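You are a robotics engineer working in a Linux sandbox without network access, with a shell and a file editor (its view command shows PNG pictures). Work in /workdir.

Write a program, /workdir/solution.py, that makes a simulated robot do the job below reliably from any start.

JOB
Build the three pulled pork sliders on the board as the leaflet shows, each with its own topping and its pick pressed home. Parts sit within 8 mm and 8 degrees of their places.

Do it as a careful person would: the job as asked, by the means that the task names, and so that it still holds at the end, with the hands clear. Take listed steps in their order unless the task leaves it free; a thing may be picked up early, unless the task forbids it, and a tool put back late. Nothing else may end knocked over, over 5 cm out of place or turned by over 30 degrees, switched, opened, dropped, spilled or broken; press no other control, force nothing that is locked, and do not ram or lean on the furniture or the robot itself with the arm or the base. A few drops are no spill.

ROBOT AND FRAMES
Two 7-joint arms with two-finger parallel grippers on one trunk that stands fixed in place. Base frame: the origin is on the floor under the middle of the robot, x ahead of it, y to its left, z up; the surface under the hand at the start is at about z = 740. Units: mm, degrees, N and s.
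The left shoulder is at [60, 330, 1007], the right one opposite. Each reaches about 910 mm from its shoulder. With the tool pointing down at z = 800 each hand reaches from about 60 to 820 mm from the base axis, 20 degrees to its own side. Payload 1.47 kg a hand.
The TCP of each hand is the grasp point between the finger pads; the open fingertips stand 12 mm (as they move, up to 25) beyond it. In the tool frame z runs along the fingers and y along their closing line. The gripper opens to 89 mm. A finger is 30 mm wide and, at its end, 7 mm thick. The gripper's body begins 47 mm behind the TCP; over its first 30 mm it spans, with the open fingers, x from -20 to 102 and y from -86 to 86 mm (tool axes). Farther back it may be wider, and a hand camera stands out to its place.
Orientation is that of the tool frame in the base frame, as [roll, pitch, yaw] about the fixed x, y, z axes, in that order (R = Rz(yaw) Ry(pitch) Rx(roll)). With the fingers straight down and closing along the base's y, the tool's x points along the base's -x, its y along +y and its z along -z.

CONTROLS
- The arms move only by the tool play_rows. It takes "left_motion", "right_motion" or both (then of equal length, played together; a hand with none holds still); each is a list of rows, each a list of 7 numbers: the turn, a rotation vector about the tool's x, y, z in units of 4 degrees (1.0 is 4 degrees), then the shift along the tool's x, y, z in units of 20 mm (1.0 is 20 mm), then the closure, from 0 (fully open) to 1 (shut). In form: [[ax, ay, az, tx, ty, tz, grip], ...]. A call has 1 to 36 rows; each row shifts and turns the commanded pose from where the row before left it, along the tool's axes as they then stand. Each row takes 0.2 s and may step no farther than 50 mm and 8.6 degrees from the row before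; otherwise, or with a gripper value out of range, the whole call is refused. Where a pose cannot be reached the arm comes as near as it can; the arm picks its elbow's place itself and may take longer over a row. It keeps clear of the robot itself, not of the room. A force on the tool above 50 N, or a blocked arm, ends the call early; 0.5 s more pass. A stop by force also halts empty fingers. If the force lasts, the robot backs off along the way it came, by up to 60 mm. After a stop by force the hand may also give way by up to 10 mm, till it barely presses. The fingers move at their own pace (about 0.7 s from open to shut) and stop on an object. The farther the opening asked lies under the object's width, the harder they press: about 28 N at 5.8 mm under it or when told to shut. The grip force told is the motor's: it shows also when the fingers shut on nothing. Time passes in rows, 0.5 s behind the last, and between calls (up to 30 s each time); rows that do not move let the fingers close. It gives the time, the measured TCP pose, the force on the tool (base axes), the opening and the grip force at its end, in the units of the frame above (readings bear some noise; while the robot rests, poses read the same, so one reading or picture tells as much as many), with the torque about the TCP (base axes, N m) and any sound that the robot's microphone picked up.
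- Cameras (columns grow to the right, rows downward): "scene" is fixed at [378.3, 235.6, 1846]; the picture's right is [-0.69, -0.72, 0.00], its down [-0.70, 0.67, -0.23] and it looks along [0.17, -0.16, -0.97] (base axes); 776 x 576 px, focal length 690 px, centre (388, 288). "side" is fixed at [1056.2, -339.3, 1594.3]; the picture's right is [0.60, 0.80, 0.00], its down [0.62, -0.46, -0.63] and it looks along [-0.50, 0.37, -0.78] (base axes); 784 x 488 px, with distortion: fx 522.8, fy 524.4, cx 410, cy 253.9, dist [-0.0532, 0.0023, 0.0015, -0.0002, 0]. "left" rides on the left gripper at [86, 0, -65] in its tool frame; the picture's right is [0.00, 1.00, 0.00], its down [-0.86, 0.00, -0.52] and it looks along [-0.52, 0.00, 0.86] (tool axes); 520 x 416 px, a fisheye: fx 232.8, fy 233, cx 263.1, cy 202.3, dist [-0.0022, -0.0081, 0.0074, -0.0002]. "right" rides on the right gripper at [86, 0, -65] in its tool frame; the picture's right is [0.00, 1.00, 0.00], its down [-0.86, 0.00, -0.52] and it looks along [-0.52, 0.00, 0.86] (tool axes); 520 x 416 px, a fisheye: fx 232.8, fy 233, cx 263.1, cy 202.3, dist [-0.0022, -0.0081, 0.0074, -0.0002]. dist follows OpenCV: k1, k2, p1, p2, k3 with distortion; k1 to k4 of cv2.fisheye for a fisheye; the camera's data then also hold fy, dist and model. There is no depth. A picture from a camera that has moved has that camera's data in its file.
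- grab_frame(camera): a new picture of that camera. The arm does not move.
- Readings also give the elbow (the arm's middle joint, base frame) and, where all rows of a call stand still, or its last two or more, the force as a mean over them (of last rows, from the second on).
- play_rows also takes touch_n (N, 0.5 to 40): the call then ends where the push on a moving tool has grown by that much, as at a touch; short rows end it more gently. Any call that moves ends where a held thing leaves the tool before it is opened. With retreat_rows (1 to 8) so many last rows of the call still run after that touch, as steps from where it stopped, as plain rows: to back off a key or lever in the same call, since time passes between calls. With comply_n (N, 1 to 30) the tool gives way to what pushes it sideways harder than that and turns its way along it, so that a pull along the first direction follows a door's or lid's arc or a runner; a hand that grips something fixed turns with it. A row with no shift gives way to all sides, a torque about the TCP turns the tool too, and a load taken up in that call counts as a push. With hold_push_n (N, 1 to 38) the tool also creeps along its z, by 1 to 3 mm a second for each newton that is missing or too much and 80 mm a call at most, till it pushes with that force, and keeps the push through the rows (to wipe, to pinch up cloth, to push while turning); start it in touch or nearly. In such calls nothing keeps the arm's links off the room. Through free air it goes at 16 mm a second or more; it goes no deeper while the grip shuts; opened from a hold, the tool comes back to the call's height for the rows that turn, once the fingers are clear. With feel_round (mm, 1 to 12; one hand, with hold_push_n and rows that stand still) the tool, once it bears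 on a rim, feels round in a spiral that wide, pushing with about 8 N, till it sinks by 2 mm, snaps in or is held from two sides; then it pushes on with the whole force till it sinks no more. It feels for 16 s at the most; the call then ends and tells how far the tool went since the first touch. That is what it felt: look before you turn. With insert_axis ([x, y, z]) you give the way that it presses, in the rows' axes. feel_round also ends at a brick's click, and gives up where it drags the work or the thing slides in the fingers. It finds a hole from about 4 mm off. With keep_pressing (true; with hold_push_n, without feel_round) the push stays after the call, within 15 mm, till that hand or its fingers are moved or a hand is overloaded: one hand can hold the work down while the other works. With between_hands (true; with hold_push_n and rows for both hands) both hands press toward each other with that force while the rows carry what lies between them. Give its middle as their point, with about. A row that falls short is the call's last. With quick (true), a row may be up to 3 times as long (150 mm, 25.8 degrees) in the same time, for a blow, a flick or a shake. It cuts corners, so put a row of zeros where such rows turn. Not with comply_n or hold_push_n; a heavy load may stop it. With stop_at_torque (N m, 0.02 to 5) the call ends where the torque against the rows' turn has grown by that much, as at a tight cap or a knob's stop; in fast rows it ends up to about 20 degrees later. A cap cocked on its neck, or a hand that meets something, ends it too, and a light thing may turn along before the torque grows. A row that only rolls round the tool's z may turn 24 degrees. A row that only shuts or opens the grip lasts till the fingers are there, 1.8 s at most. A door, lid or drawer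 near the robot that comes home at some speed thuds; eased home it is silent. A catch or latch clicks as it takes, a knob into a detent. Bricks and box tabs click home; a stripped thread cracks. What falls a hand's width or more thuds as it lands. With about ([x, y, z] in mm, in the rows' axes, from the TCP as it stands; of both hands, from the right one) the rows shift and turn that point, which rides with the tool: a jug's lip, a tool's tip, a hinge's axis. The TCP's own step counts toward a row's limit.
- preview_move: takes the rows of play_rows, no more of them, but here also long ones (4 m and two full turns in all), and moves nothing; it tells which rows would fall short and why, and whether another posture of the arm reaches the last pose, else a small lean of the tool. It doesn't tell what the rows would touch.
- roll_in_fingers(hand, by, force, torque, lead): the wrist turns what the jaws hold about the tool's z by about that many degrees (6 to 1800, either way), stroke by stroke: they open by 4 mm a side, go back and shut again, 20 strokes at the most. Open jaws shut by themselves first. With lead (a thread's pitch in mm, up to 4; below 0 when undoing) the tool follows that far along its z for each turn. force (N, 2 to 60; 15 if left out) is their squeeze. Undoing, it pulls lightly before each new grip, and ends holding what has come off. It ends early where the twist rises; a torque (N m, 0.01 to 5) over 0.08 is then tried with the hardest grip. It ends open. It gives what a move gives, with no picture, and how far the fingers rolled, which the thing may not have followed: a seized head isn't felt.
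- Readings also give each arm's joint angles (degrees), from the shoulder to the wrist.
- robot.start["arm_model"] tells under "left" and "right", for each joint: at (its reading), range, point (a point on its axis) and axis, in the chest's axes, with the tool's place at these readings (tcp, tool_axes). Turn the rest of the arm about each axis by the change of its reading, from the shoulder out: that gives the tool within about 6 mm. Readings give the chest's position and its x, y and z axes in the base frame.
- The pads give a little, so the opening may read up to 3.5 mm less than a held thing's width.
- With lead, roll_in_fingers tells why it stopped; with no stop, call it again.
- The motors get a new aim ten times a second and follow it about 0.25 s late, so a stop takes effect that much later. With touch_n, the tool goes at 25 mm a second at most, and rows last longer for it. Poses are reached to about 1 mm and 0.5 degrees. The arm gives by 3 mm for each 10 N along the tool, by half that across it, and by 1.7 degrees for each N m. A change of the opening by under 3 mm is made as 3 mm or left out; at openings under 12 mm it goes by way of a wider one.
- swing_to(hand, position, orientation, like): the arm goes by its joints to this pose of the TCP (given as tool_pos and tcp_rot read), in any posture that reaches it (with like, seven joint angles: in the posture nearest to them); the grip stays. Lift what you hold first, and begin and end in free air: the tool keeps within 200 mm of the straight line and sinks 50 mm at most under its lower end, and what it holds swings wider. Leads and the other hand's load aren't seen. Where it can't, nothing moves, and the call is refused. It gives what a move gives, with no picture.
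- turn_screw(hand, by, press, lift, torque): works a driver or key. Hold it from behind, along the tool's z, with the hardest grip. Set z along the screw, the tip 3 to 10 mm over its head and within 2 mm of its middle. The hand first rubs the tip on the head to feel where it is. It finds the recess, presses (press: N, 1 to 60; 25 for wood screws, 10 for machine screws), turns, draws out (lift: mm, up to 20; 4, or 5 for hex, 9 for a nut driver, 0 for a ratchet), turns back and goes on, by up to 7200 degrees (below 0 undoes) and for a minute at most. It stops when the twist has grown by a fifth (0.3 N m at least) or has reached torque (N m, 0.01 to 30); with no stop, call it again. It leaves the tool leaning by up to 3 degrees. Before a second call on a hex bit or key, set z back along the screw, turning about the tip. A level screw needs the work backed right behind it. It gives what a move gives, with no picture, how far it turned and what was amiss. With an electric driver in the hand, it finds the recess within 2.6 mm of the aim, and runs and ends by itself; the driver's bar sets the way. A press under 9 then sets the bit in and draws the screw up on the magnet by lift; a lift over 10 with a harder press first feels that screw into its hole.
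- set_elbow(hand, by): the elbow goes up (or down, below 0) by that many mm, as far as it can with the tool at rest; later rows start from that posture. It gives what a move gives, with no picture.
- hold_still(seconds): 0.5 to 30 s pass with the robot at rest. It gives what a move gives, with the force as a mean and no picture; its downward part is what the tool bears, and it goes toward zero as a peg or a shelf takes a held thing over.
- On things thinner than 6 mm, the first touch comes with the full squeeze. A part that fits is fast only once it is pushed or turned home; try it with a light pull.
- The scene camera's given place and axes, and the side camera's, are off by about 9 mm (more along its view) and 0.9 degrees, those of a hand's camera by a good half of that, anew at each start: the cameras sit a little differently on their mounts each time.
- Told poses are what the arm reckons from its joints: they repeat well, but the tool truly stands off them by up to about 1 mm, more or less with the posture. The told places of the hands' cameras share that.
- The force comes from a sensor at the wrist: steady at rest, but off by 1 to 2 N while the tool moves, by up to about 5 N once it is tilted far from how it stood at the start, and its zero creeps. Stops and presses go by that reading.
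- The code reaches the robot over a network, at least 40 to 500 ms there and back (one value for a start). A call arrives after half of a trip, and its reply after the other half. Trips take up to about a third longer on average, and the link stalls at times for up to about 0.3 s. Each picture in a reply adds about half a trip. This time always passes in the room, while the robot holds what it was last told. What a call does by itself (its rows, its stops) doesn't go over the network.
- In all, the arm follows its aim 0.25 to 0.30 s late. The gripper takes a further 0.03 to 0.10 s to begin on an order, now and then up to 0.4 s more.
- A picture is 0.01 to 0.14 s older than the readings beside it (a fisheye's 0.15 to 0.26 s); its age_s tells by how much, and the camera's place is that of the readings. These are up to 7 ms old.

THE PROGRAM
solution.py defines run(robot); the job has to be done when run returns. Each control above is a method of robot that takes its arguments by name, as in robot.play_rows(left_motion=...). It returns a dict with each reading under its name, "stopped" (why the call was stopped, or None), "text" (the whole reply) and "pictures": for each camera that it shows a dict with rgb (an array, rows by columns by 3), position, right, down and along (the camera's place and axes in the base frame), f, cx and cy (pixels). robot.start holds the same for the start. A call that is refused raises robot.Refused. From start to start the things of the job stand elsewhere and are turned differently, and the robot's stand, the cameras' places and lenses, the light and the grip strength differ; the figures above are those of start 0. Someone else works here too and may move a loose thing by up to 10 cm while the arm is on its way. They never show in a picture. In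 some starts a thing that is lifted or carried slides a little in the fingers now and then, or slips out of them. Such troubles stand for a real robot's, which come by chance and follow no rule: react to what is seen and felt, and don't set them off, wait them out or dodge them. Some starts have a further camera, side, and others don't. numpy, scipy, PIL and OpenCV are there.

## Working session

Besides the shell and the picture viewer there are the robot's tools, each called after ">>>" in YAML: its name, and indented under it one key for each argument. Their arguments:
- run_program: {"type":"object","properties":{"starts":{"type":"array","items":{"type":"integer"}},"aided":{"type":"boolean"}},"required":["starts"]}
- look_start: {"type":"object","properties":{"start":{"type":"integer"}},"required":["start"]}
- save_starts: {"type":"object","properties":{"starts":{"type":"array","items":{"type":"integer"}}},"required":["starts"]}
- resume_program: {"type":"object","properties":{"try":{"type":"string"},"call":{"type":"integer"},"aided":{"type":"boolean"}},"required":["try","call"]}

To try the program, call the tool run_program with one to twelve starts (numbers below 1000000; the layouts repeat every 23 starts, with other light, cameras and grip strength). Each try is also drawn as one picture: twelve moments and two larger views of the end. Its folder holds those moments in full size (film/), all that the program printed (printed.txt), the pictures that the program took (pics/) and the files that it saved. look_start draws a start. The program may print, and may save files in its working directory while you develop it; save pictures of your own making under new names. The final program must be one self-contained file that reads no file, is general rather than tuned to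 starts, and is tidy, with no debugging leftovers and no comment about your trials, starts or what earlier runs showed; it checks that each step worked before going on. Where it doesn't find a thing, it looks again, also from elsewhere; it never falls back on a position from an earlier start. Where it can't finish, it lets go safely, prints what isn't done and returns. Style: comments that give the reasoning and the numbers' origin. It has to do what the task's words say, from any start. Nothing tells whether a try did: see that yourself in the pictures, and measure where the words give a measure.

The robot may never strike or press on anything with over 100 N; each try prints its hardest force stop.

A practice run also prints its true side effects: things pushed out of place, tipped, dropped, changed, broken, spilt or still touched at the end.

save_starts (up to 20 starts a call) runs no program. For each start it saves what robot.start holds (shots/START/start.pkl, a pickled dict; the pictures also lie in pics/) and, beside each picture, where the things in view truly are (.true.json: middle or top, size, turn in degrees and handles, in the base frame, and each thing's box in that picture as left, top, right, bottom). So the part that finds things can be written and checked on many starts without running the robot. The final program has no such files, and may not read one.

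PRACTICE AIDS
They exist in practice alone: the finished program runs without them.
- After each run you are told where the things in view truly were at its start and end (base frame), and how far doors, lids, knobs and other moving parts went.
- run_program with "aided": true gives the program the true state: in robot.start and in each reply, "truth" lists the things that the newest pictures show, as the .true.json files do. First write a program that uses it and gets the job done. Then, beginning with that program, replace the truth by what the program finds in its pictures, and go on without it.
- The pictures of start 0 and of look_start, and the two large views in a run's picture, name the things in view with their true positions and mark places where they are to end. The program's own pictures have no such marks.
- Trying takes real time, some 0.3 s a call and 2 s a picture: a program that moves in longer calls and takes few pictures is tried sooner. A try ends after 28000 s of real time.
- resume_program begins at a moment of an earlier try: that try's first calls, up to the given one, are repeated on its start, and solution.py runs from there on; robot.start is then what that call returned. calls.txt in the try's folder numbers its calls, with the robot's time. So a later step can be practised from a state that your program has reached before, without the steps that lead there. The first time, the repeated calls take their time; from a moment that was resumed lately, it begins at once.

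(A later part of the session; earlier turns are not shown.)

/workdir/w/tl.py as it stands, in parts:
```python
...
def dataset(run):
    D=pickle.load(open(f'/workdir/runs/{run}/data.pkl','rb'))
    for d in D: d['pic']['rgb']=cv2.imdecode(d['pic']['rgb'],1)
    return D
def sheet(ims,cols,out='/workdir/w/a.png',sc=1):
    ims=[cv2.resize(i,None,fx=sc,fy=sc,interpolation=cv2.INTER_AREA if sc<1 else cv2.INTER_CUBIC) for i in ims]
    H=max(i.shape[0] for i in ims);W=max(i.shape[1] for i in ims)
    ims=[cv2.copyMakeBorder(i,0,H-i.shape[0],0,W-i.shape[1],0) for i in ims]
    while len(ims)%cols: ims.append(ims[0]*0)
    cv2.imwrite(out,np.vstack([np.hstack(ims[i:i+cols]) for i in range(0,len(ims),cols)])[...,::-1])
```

View /workdir/w/a.png

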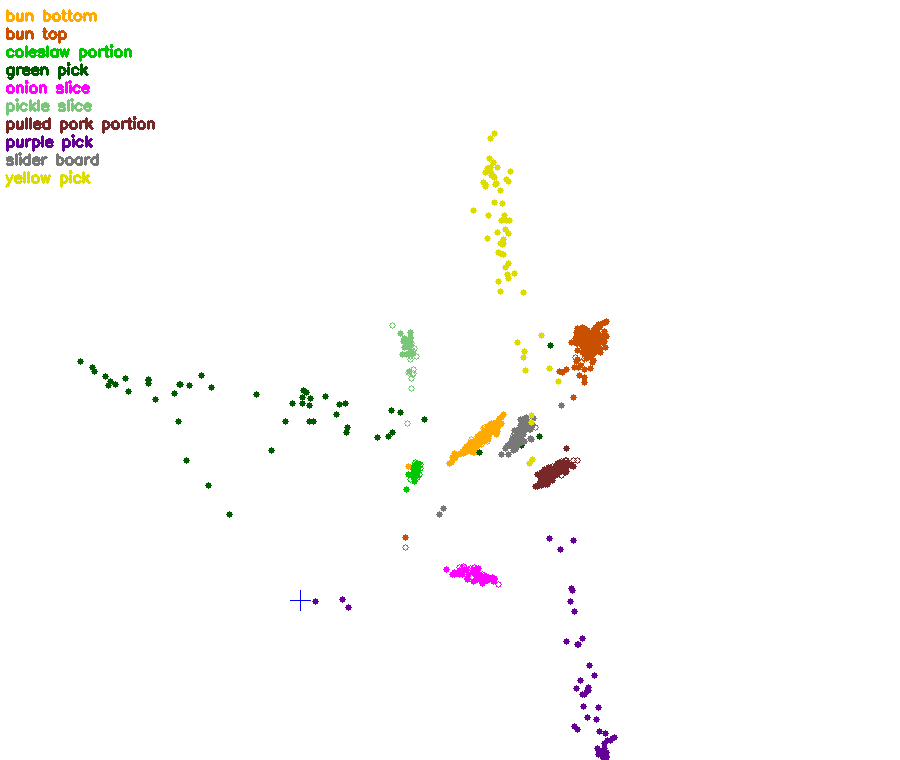

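```bash
cd /workdir; ls; ls w runs; cat w/lib.py; cat w/tl.py; cat w/col.py
```

```text
pics
runs
shots
solution.py
start0
w
runs:
003_start0
004_start0
005_start0
006_start0
007_start0
008_start0
009_start10
009_start2
009_start4
009_start8
010_start0

w:
a.png
col.pkl
col.py
e1.py
e2.py
e3.py
e4.py
e5.py
e6.py
e7.py
leaf3.png
leaf4.png
leafs.png
lib.py
m0.png
m1.png
m2.png
mont.py
tl.py
import numpy as np, cv2, pickle
from scipy.spatial.transform import Rotation as Rot
np.set_printoptions(precision=1,suppress=True,linewidth=200)
SH={'left':np.array([60.,330,1007]),'right':np.array([60.,-330,1007])}
def orient(heading,tilt=0.):
    """tool x toward heading (deg), tool z leaning by tilt toward heading"""
    h,t=np.radians(heading),np.radians(tilt)
    d=np.array([np.cos(h),np.sin(h),0]); up=np.array([0,0,1.])
    z=np.sin(t)*d-np.cos(t)*up; x=np.cos(t)*d+np.sin(t)*up
    return np.column_stack([x,np.cross(z,x),z])
class Arm:
    def __init__(s,robot,side):
        s.r=robot; s.side=side; s.last=robot.start; s.grip=0.; s.sync()
    def sync(s):
        s.p=np.array(s.last[s.side+'_tool_pos'],float); s.R=Rot.from_euler('xyz',s.last[s.side+'_tcp_rot'],degrees=True).as_matrix()
        y=s.R[:,1]; h=np.degrees(np.arctan2(y[0],-y[1]))
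        lo=-200 if s.side=='left' else -160
        s.h=(h-lo)%360+lo
        d=np.array([np.cos(np.radians(h)),np.sin(np.radians(h)),0]); s.t=np.degrees(np.arctan2(s.R[:,2]@d,-s.R[2,2]))
    def g(s,k): return s.last[s.side+'_'+k]
    def rows(s,p,h,t,step=40,turn=7.5):
        p=np.array(p,float)
        n=max(1,int(np.ceil(max(np.linalg.norm(p-s.p)/step,np.hypot(h-s.h,t-s.t)/turn))))
        out=[]; Rc=s.R
        for i in range(1,n+1):
            Rn=orient(s.h+(h-s.h)*i/n,s.t+(t-s.t)*i/n)
            out.append([*(Rot.from_matrix(Rc.T@Rn).as_rotvec(degrees=True)/4),*(Rc.T@(p-s.p)/n/20),s.grip]); Rc=Rn
        return out
    def play(s,rows,**k):
        for i in range(0,len(rows),36):
            s.last=s.r.play_rows(**{s.side+'_motion':[[float(x) for x in r] for r in rows[i:i+36]]},**k)
            if s.last['stopped']: break
        for l in s.last['text'].split('\n'):
            if ':' not in l[:22] and 'allow' not in l: print('   >>',l)
        return s.last
    def go(s,p,h=None,t=None,step=40,**k):
        h=s.h if h is None else h; t=s.t if t is None else t
        s.play(s.rows(p,h,t,step),**k)
        s.p=np.array(p,float); s.R=orient(h,t); s.h=h; s.t=t
        if s.last['stopped']: print('STOP',s.last['stopped'])
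        if s.last['stopped'] or np.linalg.norm(s.p-s.g('tool_pos'))>3: s.sync()
        return s.last
    def close(s,c):
        s.grip=c; return s.play([[0,0,0,0,0,0,c]])
    def show(s,tag=''):
        print(tag,'t',s.last['t'],'cmd',s.p,'pos',s.g('tool_pos'),s.g('tcp_rot'),'F',s.g('wrist_force'),'gap',s.g('finger_gap'),'gf',s.g('finger_force'))
def truth(rep,name): return [np.array(t['centre']) for t in rep['truth'] if t['name']==name]
from scipy.optimize import least_squares
def fk(m,q):
    R=np.eye(3); t=np.zeros(3)
    for p,a,d in zip(m['point'],m['axis'],np.array(q)-m['at']):
        p=np.array(p); Rj=Rot.from_rotvec(np.array(a)/np.linalg.norm(a)*np.radians(d)).as_matrix()
        t=t+R@(p-Rj@p); R=R@Rj
    return R@m['tcp']+t+[0,0,1007], R@np.array(m['tool_axes']).T
def ik(m,p,R):
    def f(q):
        a,b=fk(m,q); return np.r_[a-p,Rot.from_matrix(b@R.T).as_rotvec()*300,q[2]*.05]
    r=least_squares(f,[0,30,0,100,0,20,0],bounds=np.array(m['range']).T); return r.x
import json,glob,pickle,numpy as np,cv2
np.set_printoptions(precision=1,suppress=True,linewidth=200)
def load(png):
    c=json.load(open(png[:-4]+'.json')); c={k:(np.array(v) if isinstance(v,list) else v) for k,v in c.items()}
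    c['rgb']=cv2.imread(png)[...,::-1].copy(); return c
def things(s):
    th={}
    for f in glob.glob(f'/workdir/shots/{s}/pics/*.true.json'):
        for t in json.load(open(f))['things']: th[(t['name'],tuple(t['centre']))]=t
    return list(th.values())
def project(c,P):
    d=np.asarray(P,float)-c['position']; x,y,z=d@c['right'],d@c['down'],d@c['along']
    if c.get('model')=='fisheye':
        r=np.hypot(x,y)+1e-9; th=np.arctan2(r,z); k=c['dist']; t2=th*th
        s=th*(1+t2*(k[0]+t2*(k[1]+t2*(k[2]+t2*k[3]))))/r
    else: s=1/z
    return np.stack([c['cx']+c['f']*x*s,c['cy']+c.get('fy',c['f'])*y*s],-1)
def rect(c,centre,z,half=(160,160),res=1.,yaw=0):
    a=np.arange(-half[0],half[0],res); b=np.arange(-half[1],half[1],res)
    A,B=np.meshgrid(a,-b); t=np.radians(yaw)
    P=np.stack([centre[0]+A*np.cos(t)-B*np.sin(t),centre[1]+A*np.sin(t)+B*np.cos(t),A*0+z],-1)
    return cv2.remap(c['rgb'],project(c,P).astype(np.float32),None,cv2.INTER_CUBIC)
def dataset(run):
    D=pickle.load(open(f'/workdir/runs/{run}/data.pkl','rb'))
    for d in D: d['pic']['rgb']=cv2.imdecode(d['pic']['rgb'],1)
    return D
def sheet(ims,cols,out='/workdir/w/a.png',sc=1):
    ims=[cv2.resize(i,None,fx=sc,fy=sc,interpolation=cv2.INTER_AREA if sc<1 else cv2.INTER_CUBIC) for i in ims]
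    H=max(i.shape[0] for i in ims);W=max(i.shape[1] for i in ims)
    ims=[cv2.copyMakeBorder(i,0,H-i.shape[0],0,W-i.shape[1],0) for i in ims]
    while len(ims)%cols: ims.append(ims[0]*0)
    cv2.imwrite(out,np.vstack([np.hstack(ims[i:i+cols]) for i in range(0,len(ims),cols)])[...,::-1])
import sys; sys.path.insert(0,'/workdir/w')
from tl import *
def chroma(rgb):
    l=np.log(rgb.astype(np.float32)+6)
    f=np.dstack([l.mean(2),l[...,0]-l[...,1],l[...,1]-l[...,2]])
    s=cv2.resize(f,None,fx=.25,fy=.25,interpolation=cv2.INTER_AREA).reshape(-1,3); s=s[s[:,0]>np.log(30)]
    blue=-(s[:,1]+s[:,2]); ref=np.median(s[blue>np.percentile(blue,88)],0)
    for i in range(4): ref=np.median(s[np.linalg.norm(s[:,1:]-ref[1:],axis=1)<0.08],0)
    return f-ref,ref
def allpics():
    for s in sorted(int(x.split('/')[-1]) for x in glob.glob('/workdir/shots/*')):
        for cam in ('scene','left','right'):
            c=load(f'/workdir/shots/{s}/pics/000_{cam}.png'); yield (s,cam,'start'),c,json.load(open(f'/workdir/shots/{s}/pics/000_{cam}.true.json'))['things']
    for r in sorted(glob.glob('/workdir/runs/009*/data.pkl')):
        for i,d in enumerate(dataset(r.split('/')[-2])): yield (r.split('/')[-2],d['cam'],d['tag'],i),d['pic'],d['truth']
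if __name__=='__main__':
    out=[];refs=[]
    for key,c,tr in allpics():
        f,ref=chroma(c['rgb']); refs.append((key,ref))
        if key[2]=='start' and key[1]!='scene': continue
        for t in tr:
            if t['name'] not in ('slider board',) and t['size'][0]>60: continue
            P=np.array([*t['centre'][:2],t['foot_top_z'][1]])
            if any(u is not t and np.hypot(*(np.subtract(u['centre'],P)[:2]))<30 and u['centre'][2]>t['centre'][2] for u in tr) or t['tilt']>10: continue
            d=P-c['position']; d/=np.linalg.norm(d)
            if key[1]!='scene' and (d[2]>-0.85 or (d@c['down']>0.12 and abs(d@c['right'])>.12) or d@c['down']>.4): continue
            r=min(t['size'][0]/2,25)*(0.55 if key[1]=='scene' else 0.7); g=np.mgrid[-r:r:15j,-r:r:15j].reshape(2,-1).T; g=g[np.hypot(*g.T)<r]
            uv=project(c,P+np.c_[g,g[:,0]*0])
            if key[1]=='scene':
                b=t.get('box')
                if b is None: continue
                if 'pick ' in t['name']+' ': continue
                uv+=np.array([(b[0]+b[2])/2,(b[1]+b[3])/2])-project(c,np.array(t['centre']))
            v=cv2.remap(f,uv[None].astype(np.float32),None,1)[0]
            out.append((t['name'],key,np.median(v,0),v.std(0)))
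    pickle.dump(out,open('/workdir/w/col.pkl','wb'))
    R=np.array([r for k,r in refs]); np.set_printoptions(precision=2); print('table',np.percentile(R,[0,5,50,95,100],axis=0).T)
    names=sorted(set(o[0] for o in out)); im=np.full((760,900,3),255,np.uint8)
    cols=dict(zip(names,[(0,170,255),(0,80,200),(0,200,0),(0,90,0),(255,0,255),(120,200,120),(40,40,120),(150,0,100),(120,120,120),(0,220,220)]))
    for n in names:
        v=np.array([o[2] for o in out if o[0]==n]); sd=np.array([o[3] for o in out if o[0]==n])
        print(n,len(v),'L',np.percentile(v[:,0],[5,50,95]),'a',np.percentile(v[:,1],[5,50,95]),'b',np.percentile(v[:,2],[5,50,95]),'sdL',np.percentile(sd[:,0],[5,50,95]))
        for o in out:
            if o[0]==n: cv2.circle(im,(int(300+o[2][1]*500),int(600-o[2][2]*300)),3,cols[n],-1 if o[1][1]!='scene' else 1)
        cv2.putText(im,n,(5,20+18*names.index(n)),0,.5,cols[n],2)
    cv2.drawMarker(im,(300,600),(255,0,0)); cv2.imwrite('/workdir/w/a.png',im)
```

```bash
cd /workdir; cat w/e6.py; cat w/e7.py; cat w/mont.py; ls shots/0 shots/0/pics; cat shots/0/pics/000_scene.true.json | head -c 3000
```

```text
def tip(gap): return np.interp(gap,[0,18,48.8,58,71,88.8],[25,25.5,23.3,21.9,18.7,12.7])
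T=30.
def head(A,c): return np.degrees(np.arctan2(c[1]-SH[A.side][1],c[0]-60))
def dirv(h): return np.array([np.cos(np.radians(h)),np.sin(np.radians(h)),0])
def tcp(c,zc,h,gap,s=3.): return np.array([c[0],c[1],zc])-s*dirv(h)-orient(h,T)@np.array([-15,0,tip(gap)])
P={'bun bottom':(58,16,51.5),'bun top':(58,27,51.5),'pulled pork portion':(54,18,51.3),'coleslaw portion':(50,10,46.2),'pickle slice':(48,10,42.5),'onion slice':(50,10,47.2)}
HOME={'left':([440,540,980],29),'right':([440,-540,980],-29)}
def run(robot):
    L=Arm(robot,'left'); Rr=Arm(robot,'right'); data=[]; known=[dict(t) for t in robot.start['truth']]
    def go(A,p,h=None,t=T,**k):
        A.sync(); h=A.h if h is None else h
        A.play(A.rows(p,h,t,k.pop('step',40))+[[0,0,0,0,0,0,A.grip]],**k); A.sync()
        if A.last.get('heard'): print('   HEARD',A.last['heard'],A.last['t'])
    def up(A,z): go(A,[A.p[0],A.p[1],z])
    def gap(A,g):
        for i in range(3):
            A.close(1-g/89)
            if not A.last['stopped']: break
    def pic(A,tag,skip=None):
        r=robot.grab_frame(camera=A if isinstance(A,str) else A.side)
        (cam,p),=r['pictures'].items(); p=dict(p); p['rgb']=cv2.imencode('.png',p['rgb'])[1]
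        data.append(dict(tag=tag,cam=cam,pic=p,truth=r['truth'],state=None if isinstance(A,str) else {k:A.g(k) for k in('tool_pos','tcp_rot','finger_gap')}))
        for t in r['truth']:
            same=[k for k in known if k['name']==t['name']]
            d=[np.linalg.norm(np.subtract(k['centre'],t['centre'])) for k in same]
            if not d or min(d)>3:
                if t['name']!=skip: print('   NEW/MOVED',tag,L.last['t'],Rr.last['t'],t['name'],t['centre'],t['tilt'],t['yaw'],'nearest',same[int(np.argmin(d))]['centre'] if d else None)
                known.append(t)
        return r['truth']
    def camera_at(A,c,h,t,dist,back=0):
        R=orient(h,t); along=R@[-0.516,0,0.857]
        go(A,np.array(c)-along*dist-R@[86,0,-65]-back*dirv(h),h,t)
    def park(A): go(A,HOME[A.side][0],HOME[A.side][1]); print('park',A.g('joint angles'))
    try:
        for A in (L,Rr): park(A)
        tr=pic('scene','scene'); pic(L,'park'); pic(Rr,'park')
        b=[t for t in tr if t['name']=='slider board'][0]
        for A in (Rr,L):
            c=[*b['centre'][:2],758]; h=head(A,c); gap(A,89)
            for dh,t,d in ((0,30,300),(-45,30,230),(0,50,230),(45,30,230),(0,15,250)):
                camera_at(A,c,h+dh,t,d,25); pic(A,'cal')
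            if A is Rr: up(A,950); park(A)
        def rings(tr):
            nonlocal b
            b=([t for t in tr if t['name']=='slider board']+[b])[0]; u=dirv(b['yaw'])[:2]
            return [np.array(b['centre'][:2])+k*88*u for k in (-1,0,1)]
        z=758
        for A,names in ((L,['bun bottom']*3),(Rr,['pulled pork portion']*3),(Rr,['coleslaw portion','pickle slice','onion slice']),(L,['bun top']*3)):
            for k,name in enumerate(names):
              dia,ht,ask=P[name]
              for attempt in range(3):
                tr=pic('scene','scene',name) if k==0 or attempt else tr0
                if k==0 or attempt: tr0=tr
                rg=rings([]); loose=lambda tr:[t for t in tr if t['name']==name and min(np.linalg.norm(t['centre'][:2]-r) for r in rg)>8]
                cs=loose(tr)
                if not cs: print('NONE',name); break
                t=cs[0]; A.grip=1-(dia+14)/89
                for j in range(3):
                    c=np.array(t['centre']); h=head(A,c)
                    camera_at(A,[c[0],c[1],c[2]+ht/2],h,T,200,10); tr=pic(A,'over')
                    t=min(loose(tr),key=lambda t:np.linalg.norm(t['centre']-c))
                    if np.linalg.norm(t['centre']-c)>3: continue
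                    p=tcp(c,t['foot_top_z'][0]+1.5,h,ask); go(A,p+[0,0,ht+20]); tr=pic(A,'hover')
                    t=min(loose(tr),key=lambda t:np.linalg.norm(t['centre']-c))
                    if np.linalg.norm(t['centre']-c)<3: break
                    up(A,880)
                tr0=[u for u in tr0 if u is not cs[0]]
                go(A,p,step=4,touch_n=4); gap(A,ask); f0=(A.g('finger_gap'),A.g('finger_force'))
                A.sync(); rel=A.R.T@(c-A.p)
                carry=max(820,z+ht+12)+27
                up(A,carry); f1=(A.g('finger_gap'),A.g('finger_force'))
                h=head(A,rg[k]); q=tcp(rg[k],z+1.5,h,ask)
                go(A,[*(q-60*dirv(h))[:2],carry],h); tr=pic(A,'before',name); rg=rings(tr)
                held=[t for t in tr if t['name']==name and np.linalg.norm(t['centre']-A.p)<50]
                f2=(A.g('finger_gap'),A.g('finger_force'))
                if not held:
                    print(name,k,'LOST',f0,f1,f2,[(t['centre'],t['tilt']) for t in tr if t['name']==name]); up(A,900); continue
                slid=np.array(held[0]['centre'])-(A.p+A.R@rel)
                q=tcp(rg[k],z+1.5,h,ask)-[slid[0],slid[1],0]
                go(A,[*q[:2],carry]); go(A,q+[0,0,10],step=15); pic(A,'low',name); go(A,q,step=2,touch_n=4); f3=(A.g('finger_gap'),A.g('finger_force'))
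                gap(A,dia+12); up(A,carry); camera_at(A,[*rg[k],z+ht],h,T,170,10); tr=pic(A,'after',name)
                got=[(np.array(t['centre'])-[*rg[k],z+ht/2],t['tilt']) for t in tr if t['name']==name and np.linalg.norm(t['centre'][:2]-rg[k])<30]
                print(name,k,f0,f1,f2,f3,'slid',slid,held[0]['tilt'],'got',*got)
                if got: break
            z+=ht
            if name!='pulled pork portion' and name!='bun top': up(A,950); park(A)
        last=L
        for k,name in enumerate(['yellow pick','green pick','purple pick']):
            c=[t for t in known if t['name']==name][-1]['centre']
            A=min((L,Rr),key=lambda A:np.linalg.norm((c-SH[A.side])[:2]))
            if A is not last: up(last,950); park(last); last=A
            h=head(A,c); A.grip=1-40/89
            camera_at(A,[c[0],c[1],807],h,T,220,10); tr=pic(A,'pick over'); c=[t for t in tr if t['name']==name][0]['centre']
            camera_at(A,[c[0],c[1],807],h,T,150,10); pic(A,'pick over')
            p=tcp(c,786,h,14,4); go(A,p+[0,0,32]); tr=pic(A,'pick hover'); c=[t for t in tr if t['name']==name][0]['centre']
            p=tcp(c,786,h,14,4); go(A,p+[0,0,32]); go(A,p,step=4,touch_n=4); gap(A,0); A.sync(); rel=A.R.T@(c-A.p); pic(A,'pick grip',name)
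            go(A,A.p+[0,0,30],step=5); up(A,925); tr=pic(A,'pick up',name)
            h=head(A,rg[k]); q=tcp(rg[k],z+39,h,14,4)
            go(A,[*(q-35*dirv(h))[:2],925],h); tr=pic(A,'pick before',name); rg=rings(tr)
            held=[t for t in tr if t['name']==name]
            print(name,A.side,A.g('finger_gap'),A.g('finger_force'),[(np.array(t['centre'])-(A.p+A.R@rel),t['tilt']) for t in held],A.g('joint angles'))
            if A.g('finger_gap')<8: continue
            c=[t for t in tr if t['name']=='bun top' and np.linalg.norm(t['centre'][:2]-rg[k])<30][0]['centre']
            q=np.array([c[0],c[1],z+30])-A.R@rel
            go(A,[*q[:2],925]); go(A,q+[0,0,5],step=10); pic(A,'pick low',name); go(A,q-[0,0,24],step=1.2,touch_n=2.5); print('   sank',q[2]-A.p[2])
            if q[2]-A.p[2]>10:
                for i in range(10):
                    A.play([[0,0,0,*(A.R.T@[0,0,-1]/20),1]]+[[0,0,0,0,0,0,1]]*2)
                    if A.last.get('heard'): print('   heard',A.last['heard'],A.g('wrist_force'),i); break
            gap(A,34); A.sync(); up(A,930); camera_at(A,[c[0],c[1],868],h,T,170,10); tr=pic(A,'pick after',name); print('  ',[(t['centre'],t['tilt']) for t in tr if t['name']==name])
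        up(A,980); park(A); pic('scene','scene')
    finally:
        pickle.dump(data,open('data.pkl','wb'))
def run(robot):
    rng=np.random.default_rng(0)
    for side,sg in (('left',-1),('right',1)):
        A=Arm(robot,side); m=robot.start['arm_model'][side]; S=SH[side]
        P=lambda r,az,z:np.array([S[0]+r*np.cos(np.radians(az)),S[1]+r*np.sin(np.radians(az)),z])
        def swing(r,az,z,t=30,dh=0):
            R=orient(az+dh,t); q=ik(m,P(r,az,z),R); t0=A.last['t']
            try: A.last=robot.swing_to(hand=side,position=P(r,az,z).tolist(),orientation=Rot.from_matrix(R).as_euler('xyz',degrees=True).tolist(),like=q.tolist())
            except robot.Refused as e: print('refused',e); return
            A.sync(); print('swing',r,az,z,q.round(),np.round(A.g('joint angles')),'err',A.p-P(r,az,z),'%.1f'%(A.last['t']-t0))
        def arc(r,az,z):
            A.sync(); v=A.p-S; r0=np.hypot(*v[:2]); az0=np.degrees(np.arctan2(v[1],v[0])); z0=A.p[2]; h0=A.h
            n=int(np.ceil(max(np.linalg.norm(P(r,az,z)-A.p)/36,abs(az-h0)/7,1))); rows=[]
            for i in range(1,n+1):
                f=i/n; p=P(r0+(r-r0)*f,az0+(az-az0)*f,z0+(z-z0)*f); h=h0+(az-h0)*f
                rows+=A.rows(p,h,30,step=49,turn=8.5); A.p=p;A.h=h;A.t=30;A.R=orient(h,30)
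            t0=A.last['t']; A.play(rows); A.sync(); print('  arc',r,az,z,np.round(A.g('joint angles')),'err',A.p-P(r,az,z),'%.1f'%(A.last['t']-t0))
        A.go(A.p*[1,1,0]+[0,0,1000],0,0)
        swing(480,-sg*25,980)
        for k in range(2):
            for r,az,z in ((400,sg*25,900),(400,sg*25,840),(700,sg*40,850),(700,sg*40,930),(450,-sg*10,900),(450,-sg*10,840),(780,sg*30,860),(480,sg*40,930),(650,-sg*15,900)): arc(r,az,z)
            swing(450,sg*25,900)
        swing(750,sg*30,900); swing(600,sg*30,950,30,45); swing(600,sg*30,950,30,-45); swing(480,-sg*25,980)
    print(A.last['text'])
import sys,cv2,numpy as np
# usage: mont.py out cols scale files...
out,cols,sc=sys.argv[1],int(sys.argv[2]),float(sys.argv[3]); ims=[]
for f in sys.argv[4:]:
    i=cv2.imread(f); i=cv2.resize(i,None,fx=sc,fy=sc,interpolation=cv2.INTER_CUBIC if sc>1 else cv2.INTER_AREA); cv2.putText(i,f.split('/')[-1][:-4],(3,14),0,0.5,(0,255,255),1); ims.append(i)
H=max(i.shape[0] for i in ims);W=max(i.shape[1] for i in ims)
ims=[cv2.copyMakeBorder(i,0,H-i.shape[0],0,W-i.shape[1],0) for i in ims]
while len(ims)%cols: ims.append(ims[0]*0)
cv2.imwrite(out,np.vstack([np.hstack(ims[i:i+cols]) for i in range(0,len(ims),cols)]))
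shots/0:
pics
start.pkl

shots/0/pics:
000_left.json
000_left.png
000_left.true.json
000_right.json
000_right.png
000_right.true.json
000_scene.json
000_scene.png
000_scene.true.json
000_side.json
000_side.png
000_side.true.json
{"time_s": 0.0, "things": [{"name": "slider board", "centre": [504.0, 106.0, 749.0], "size": [290.0, 116.0, 18.0], "yaw": -109.0, "tilt": 0, "foot_top_z": [740.0, 758.0], "box": [297, 264, 487, 398]}, {"name": "bun bottom", "centre": [579.0, 522.0, 752.0], "size": [58.0, 58.0, 16.0], "yaw": -75.0, "tilt": 0, "foot_top_z": [744.0, 760.0], "box": [141, 466, 181, 506]}, {"name": "pulled pork portion", "centre": [728.0, -112.0, 753.0], "size": [54.0, 54.0, 18.0], "yaw": -86.0, "tilt": 0, "foot_top_z": [744.0, 762.0], "box": [374, 131, 407, 165]}, {"name": "coleslaw portion", "centre": [569.0, -245.0, 749.0], "size": [50.0, 50.0, 10.0], "yaw": -76.0, "tilt": 0, "foot_top_z": [744.0, 754.0], "box": [498, 147, 528, 176]}, {"name": "bun top", "centre": [670.0, 546.0, 757.0], "size": [58.0, 58.0, 27.0], "yaw": -75.0, "tilt": 0, "foot_top_z": [744.0, 771.0], "box": [92, 434, 132, 473]}, {"name": "bun bottom", "centre": [601.0, 440.0, 752.0], "size": [58.0, 58.0, 16.0], "yaw": -75.0, "tilt": 0, "foot_top_z": [744.0, 760.0], "box": [173, 417, 213, 456]}, {"name": "pulled pork portion", "centre": [735.0, -197.0, 753.0], "size": [54.0, 54.0, 18.0], "yaw": -86.0, "tilt": 0, "foot_top_z": [744.0, 762.0], "box": [407, 97, 440, 131]}, {"name": "pickle slice", "centre": [588.0, -321.0, 749.0], "size": [48.0, 48.0, 10.0], "yaw": -76.0, "tilt": 0, "foot_top_z": [744.0, 754.0], "box": [520, 112, 549, 137]}, {"name": "bun top", "centre": [692.0, 464.0, 757.0], "size": [58.0, 58.0, 27.0], "yaw": -75.0, "tilt": 0, "foot_top_z": [744.0, 771.0], "box": [124, 386, 163, 424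]}, {"name": "bun bottom", "centre": [623.0, 358.0, 752.0], "size": [58.0, 58.0, 16.0], "yaw": -75.0, "tilt": 0, "foot_top_z": [744.0, 760.0], "box": [205, 370, 243, 407]}, {"name": "pulled pork portion", "centre": [742.0, -282.0, 753.0], "size": [54.0, 54.0, 18.0], "yaw": -86.0, "tilt": 0, "foot_top_z": [744.0, 762.0], "box": [439, 64, 471, 97]}, {"name": "onion slice", "centre": [549.0, -169.0, 749.0], "size": [50.0, 50.0, 10.0], "yaw": -76.0, "tilt": 0, "foot_top_z": [744.0, 754.0], "box": [475, 184, 505, 213]}, {"name": "bun top", "centre": [714.0, 382.0, 757.0], "size": [58.0, 58.0, 27.0], "yaw": -75.0, "tilt": 0, "foot_top_z": [744.0, 771.0], "box": [156, 340, 194, 377]}, {"name": "yellow pick", "centre": [681.0, 136.0, 777.0], "size": [14.0, 14.0, 60.0], "yaw": -123.0, "tilt": 0, "foot_top_z": [747.0, 807.0], "box": [294, 254, 304, 267]}, {"name": "green pick", "centre": [657.0, 98.0, 777.0], "size": [14.0, 14.0, 60.0], "yaw": -123.0, "tilt": 0, "foot_top_z": [747.0, 807.0], "box": [323, 248, 332, 262]}, {"name": "purple pick", "centre": [706.0, 173.0, 777.0], "size": [14.0, 14.0, 60.0], "yaw": -123.0, "tilt": 0, "foot_top_z": [747.0, 807.0], "box": [266, 259, 277, 272]}]}
```

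View /workdir/start0/pics/000_scene.png

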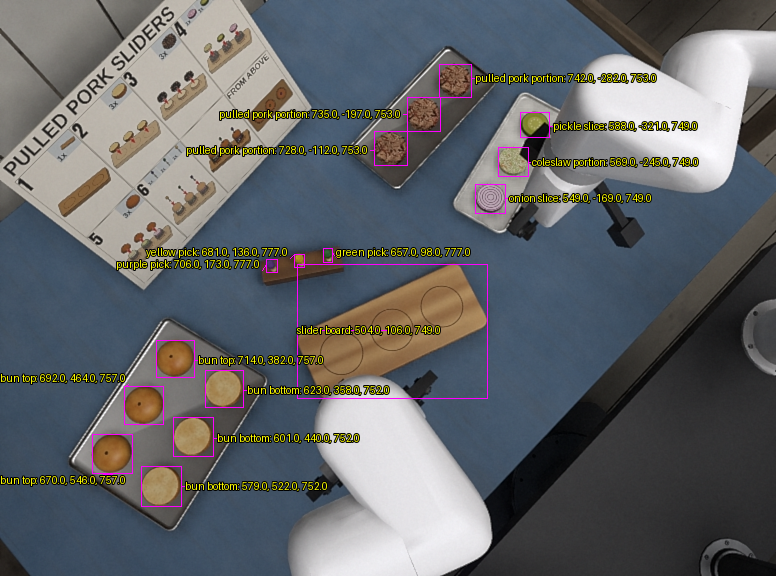

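```bash
cd /workdir; python3 -c "
import sys; sys.path.insert(0,'w')
from tl import *
D=dataset('009_start2')
print([(i,d['tag'],d['cam']) for i,d in enumerate(D)])
print({k:v for k,v in D[5]['pic'].items() if k!='rgb'})
print({k:v for k,v in D[0]['pic'].items() if k!='rgb'})
sheet([D[i]['pic']['rgb'] for i in range(1,13)],4,sc=0.9)
"
```

```text
[(0, 'scene', 'scene'), (1, 'park', 'left'), (2, 'park', 'right'), (3, 'cal', 'right'), (4, 'cal', 'right'), (5, 'cal', 'right'), (6, 'cal', 'right'), (7, 'cal', 'right'), (8, 'cal', 'left'), (9, 'cal', 'left'), (10, 'cal', 'left'), (11, 'cal', 'left'), (12, 'cal', 'left'), (13, 'scene', 'scene'), (14, 'over', 'left'), (15, 'hover', 'left'), (16, 'before', 'left'), (17, 'low', 'left'), (18, 'after', 'left'), (19, 'over', 'left'), (20, 'hover', 'left'), (21, 'before', 'left'), (22, 'low', 'left'), (23, 'after', 'left'), (24, 'over', 'left'), (25, 'hover', 'left'), (26, 'before', 'left'), (27, 'low', 'left'), (28, 'after', 'left'), (29, 'scene', 'scene'), (30, 'over', 'right'), (31, 'hover', 'right'), (32, 'before', 'right'), (33, 'low', 'right'), (34, 'after', 'right'), (35, 'over', 'right'), (36, 'hover', 'right'), (37, 'before', 'right'), (38, 'low', 'right'), (39, 'after', 'right'), (40, 'over', 'right'), (41, 'hover', 'right'), (42, 'before', 'right'), (43, 'low', 'right'), (44, 'after', 'right'), (45, 'scene', 'scene'), (46, 'over', 'right'), (47, 'hover', 'right'), (48, 'before', 'right'), (49, 'low', 'right'), (50, 'after', 'right'), (51, 'over', 'right'), (52, 'hover', 'right'), (53, 'before', 'right'), (54, 'low', 'right'), (55, 'after', 'right'), (56, 'over', 'right'), (57, 'hover', 'right'), (58, 'before', 'right'), (59, 'low', 'right'), (60, 'after', 'right'), (61, 'scene', 'scene'), (62, 'over', 'left'), (63, 'hover',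 'left'), (64, 'before', 'left'), (65, 'low', 'left'), (66, 'after', 'left'), (67, 'over', 'left'), (68, 'hover', 'left'), (69, 'before', 'left'), (70, 'low', 'left'), (71, 'after', 'left'), (72, 'over', 'left'), (73, 'hover', 'left'), (74, 'before', 'left'), (75, 'low', 'left'), (76, 'after', 'left'), (77, 'scene', 'scene'), (78, 'over', 'left'), (79, 'hover', 'left'), (80, 'over', 'left'), (81, 'hover', 'left'), (82, 'over', 'left'), (83, 'hover', 'left'), (84, 'before', 'left'), (85, 'scene', 'scene'), (86, 'over', 'left'), (87, 'hover', 'left'), (88, 'before', 'left'), (89, 'pick over', 'left'), (90, 'pick over', 'left'), (91, 'pick hover', 'left'), (92, 'pick grip', 'left'), (93, 'pick up', 'left'), (94, 'pick before', 'left'), (95, 'pick over', 'left'), (96, 'pick over', 'left'), (97, 'pick hover', 'left'), (98, 'pick grip', 'left'), (99, 'pick up', 'left'), (100, 'pick before', 'left'), (101, 'pick over', 'left'), (102, 'pick over', 'left'), (103, 'pick hover', 'left'), (104, 'pick grip', 'left'), (105, 'pick up', 'left'), (106, 'pick before', 'left'), (107, 'scene', 'scene')]
{'position': array([580.8,  46.5, 975.1]), 'right': array([ 0.6, -0.8,  0. ]), 'down': array([-0.8, -0.6, -0.3]), 'along': array([ 0.3,  0.2, -0.9]), 'f': 232.8, 'cx': 263.1, 'cy': 202.3, 'fy': 233.0, 'dist': array([-0., -0.,  0., -0.]), 'model': 'fisheye', 'age_s': 0.26}
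{'position': array([ 673.8,  103. , 1845.4]), 'right': array([-0.1,  1. ,  0. ]), 'down': array([ 1. ,  0.1, -0.1]), 'along': array([-0.1, -0. , -1. ]), 'f': 773.1, 'cx': 388.0, 'cy': 288.0, 'age_s': 0.02}
```

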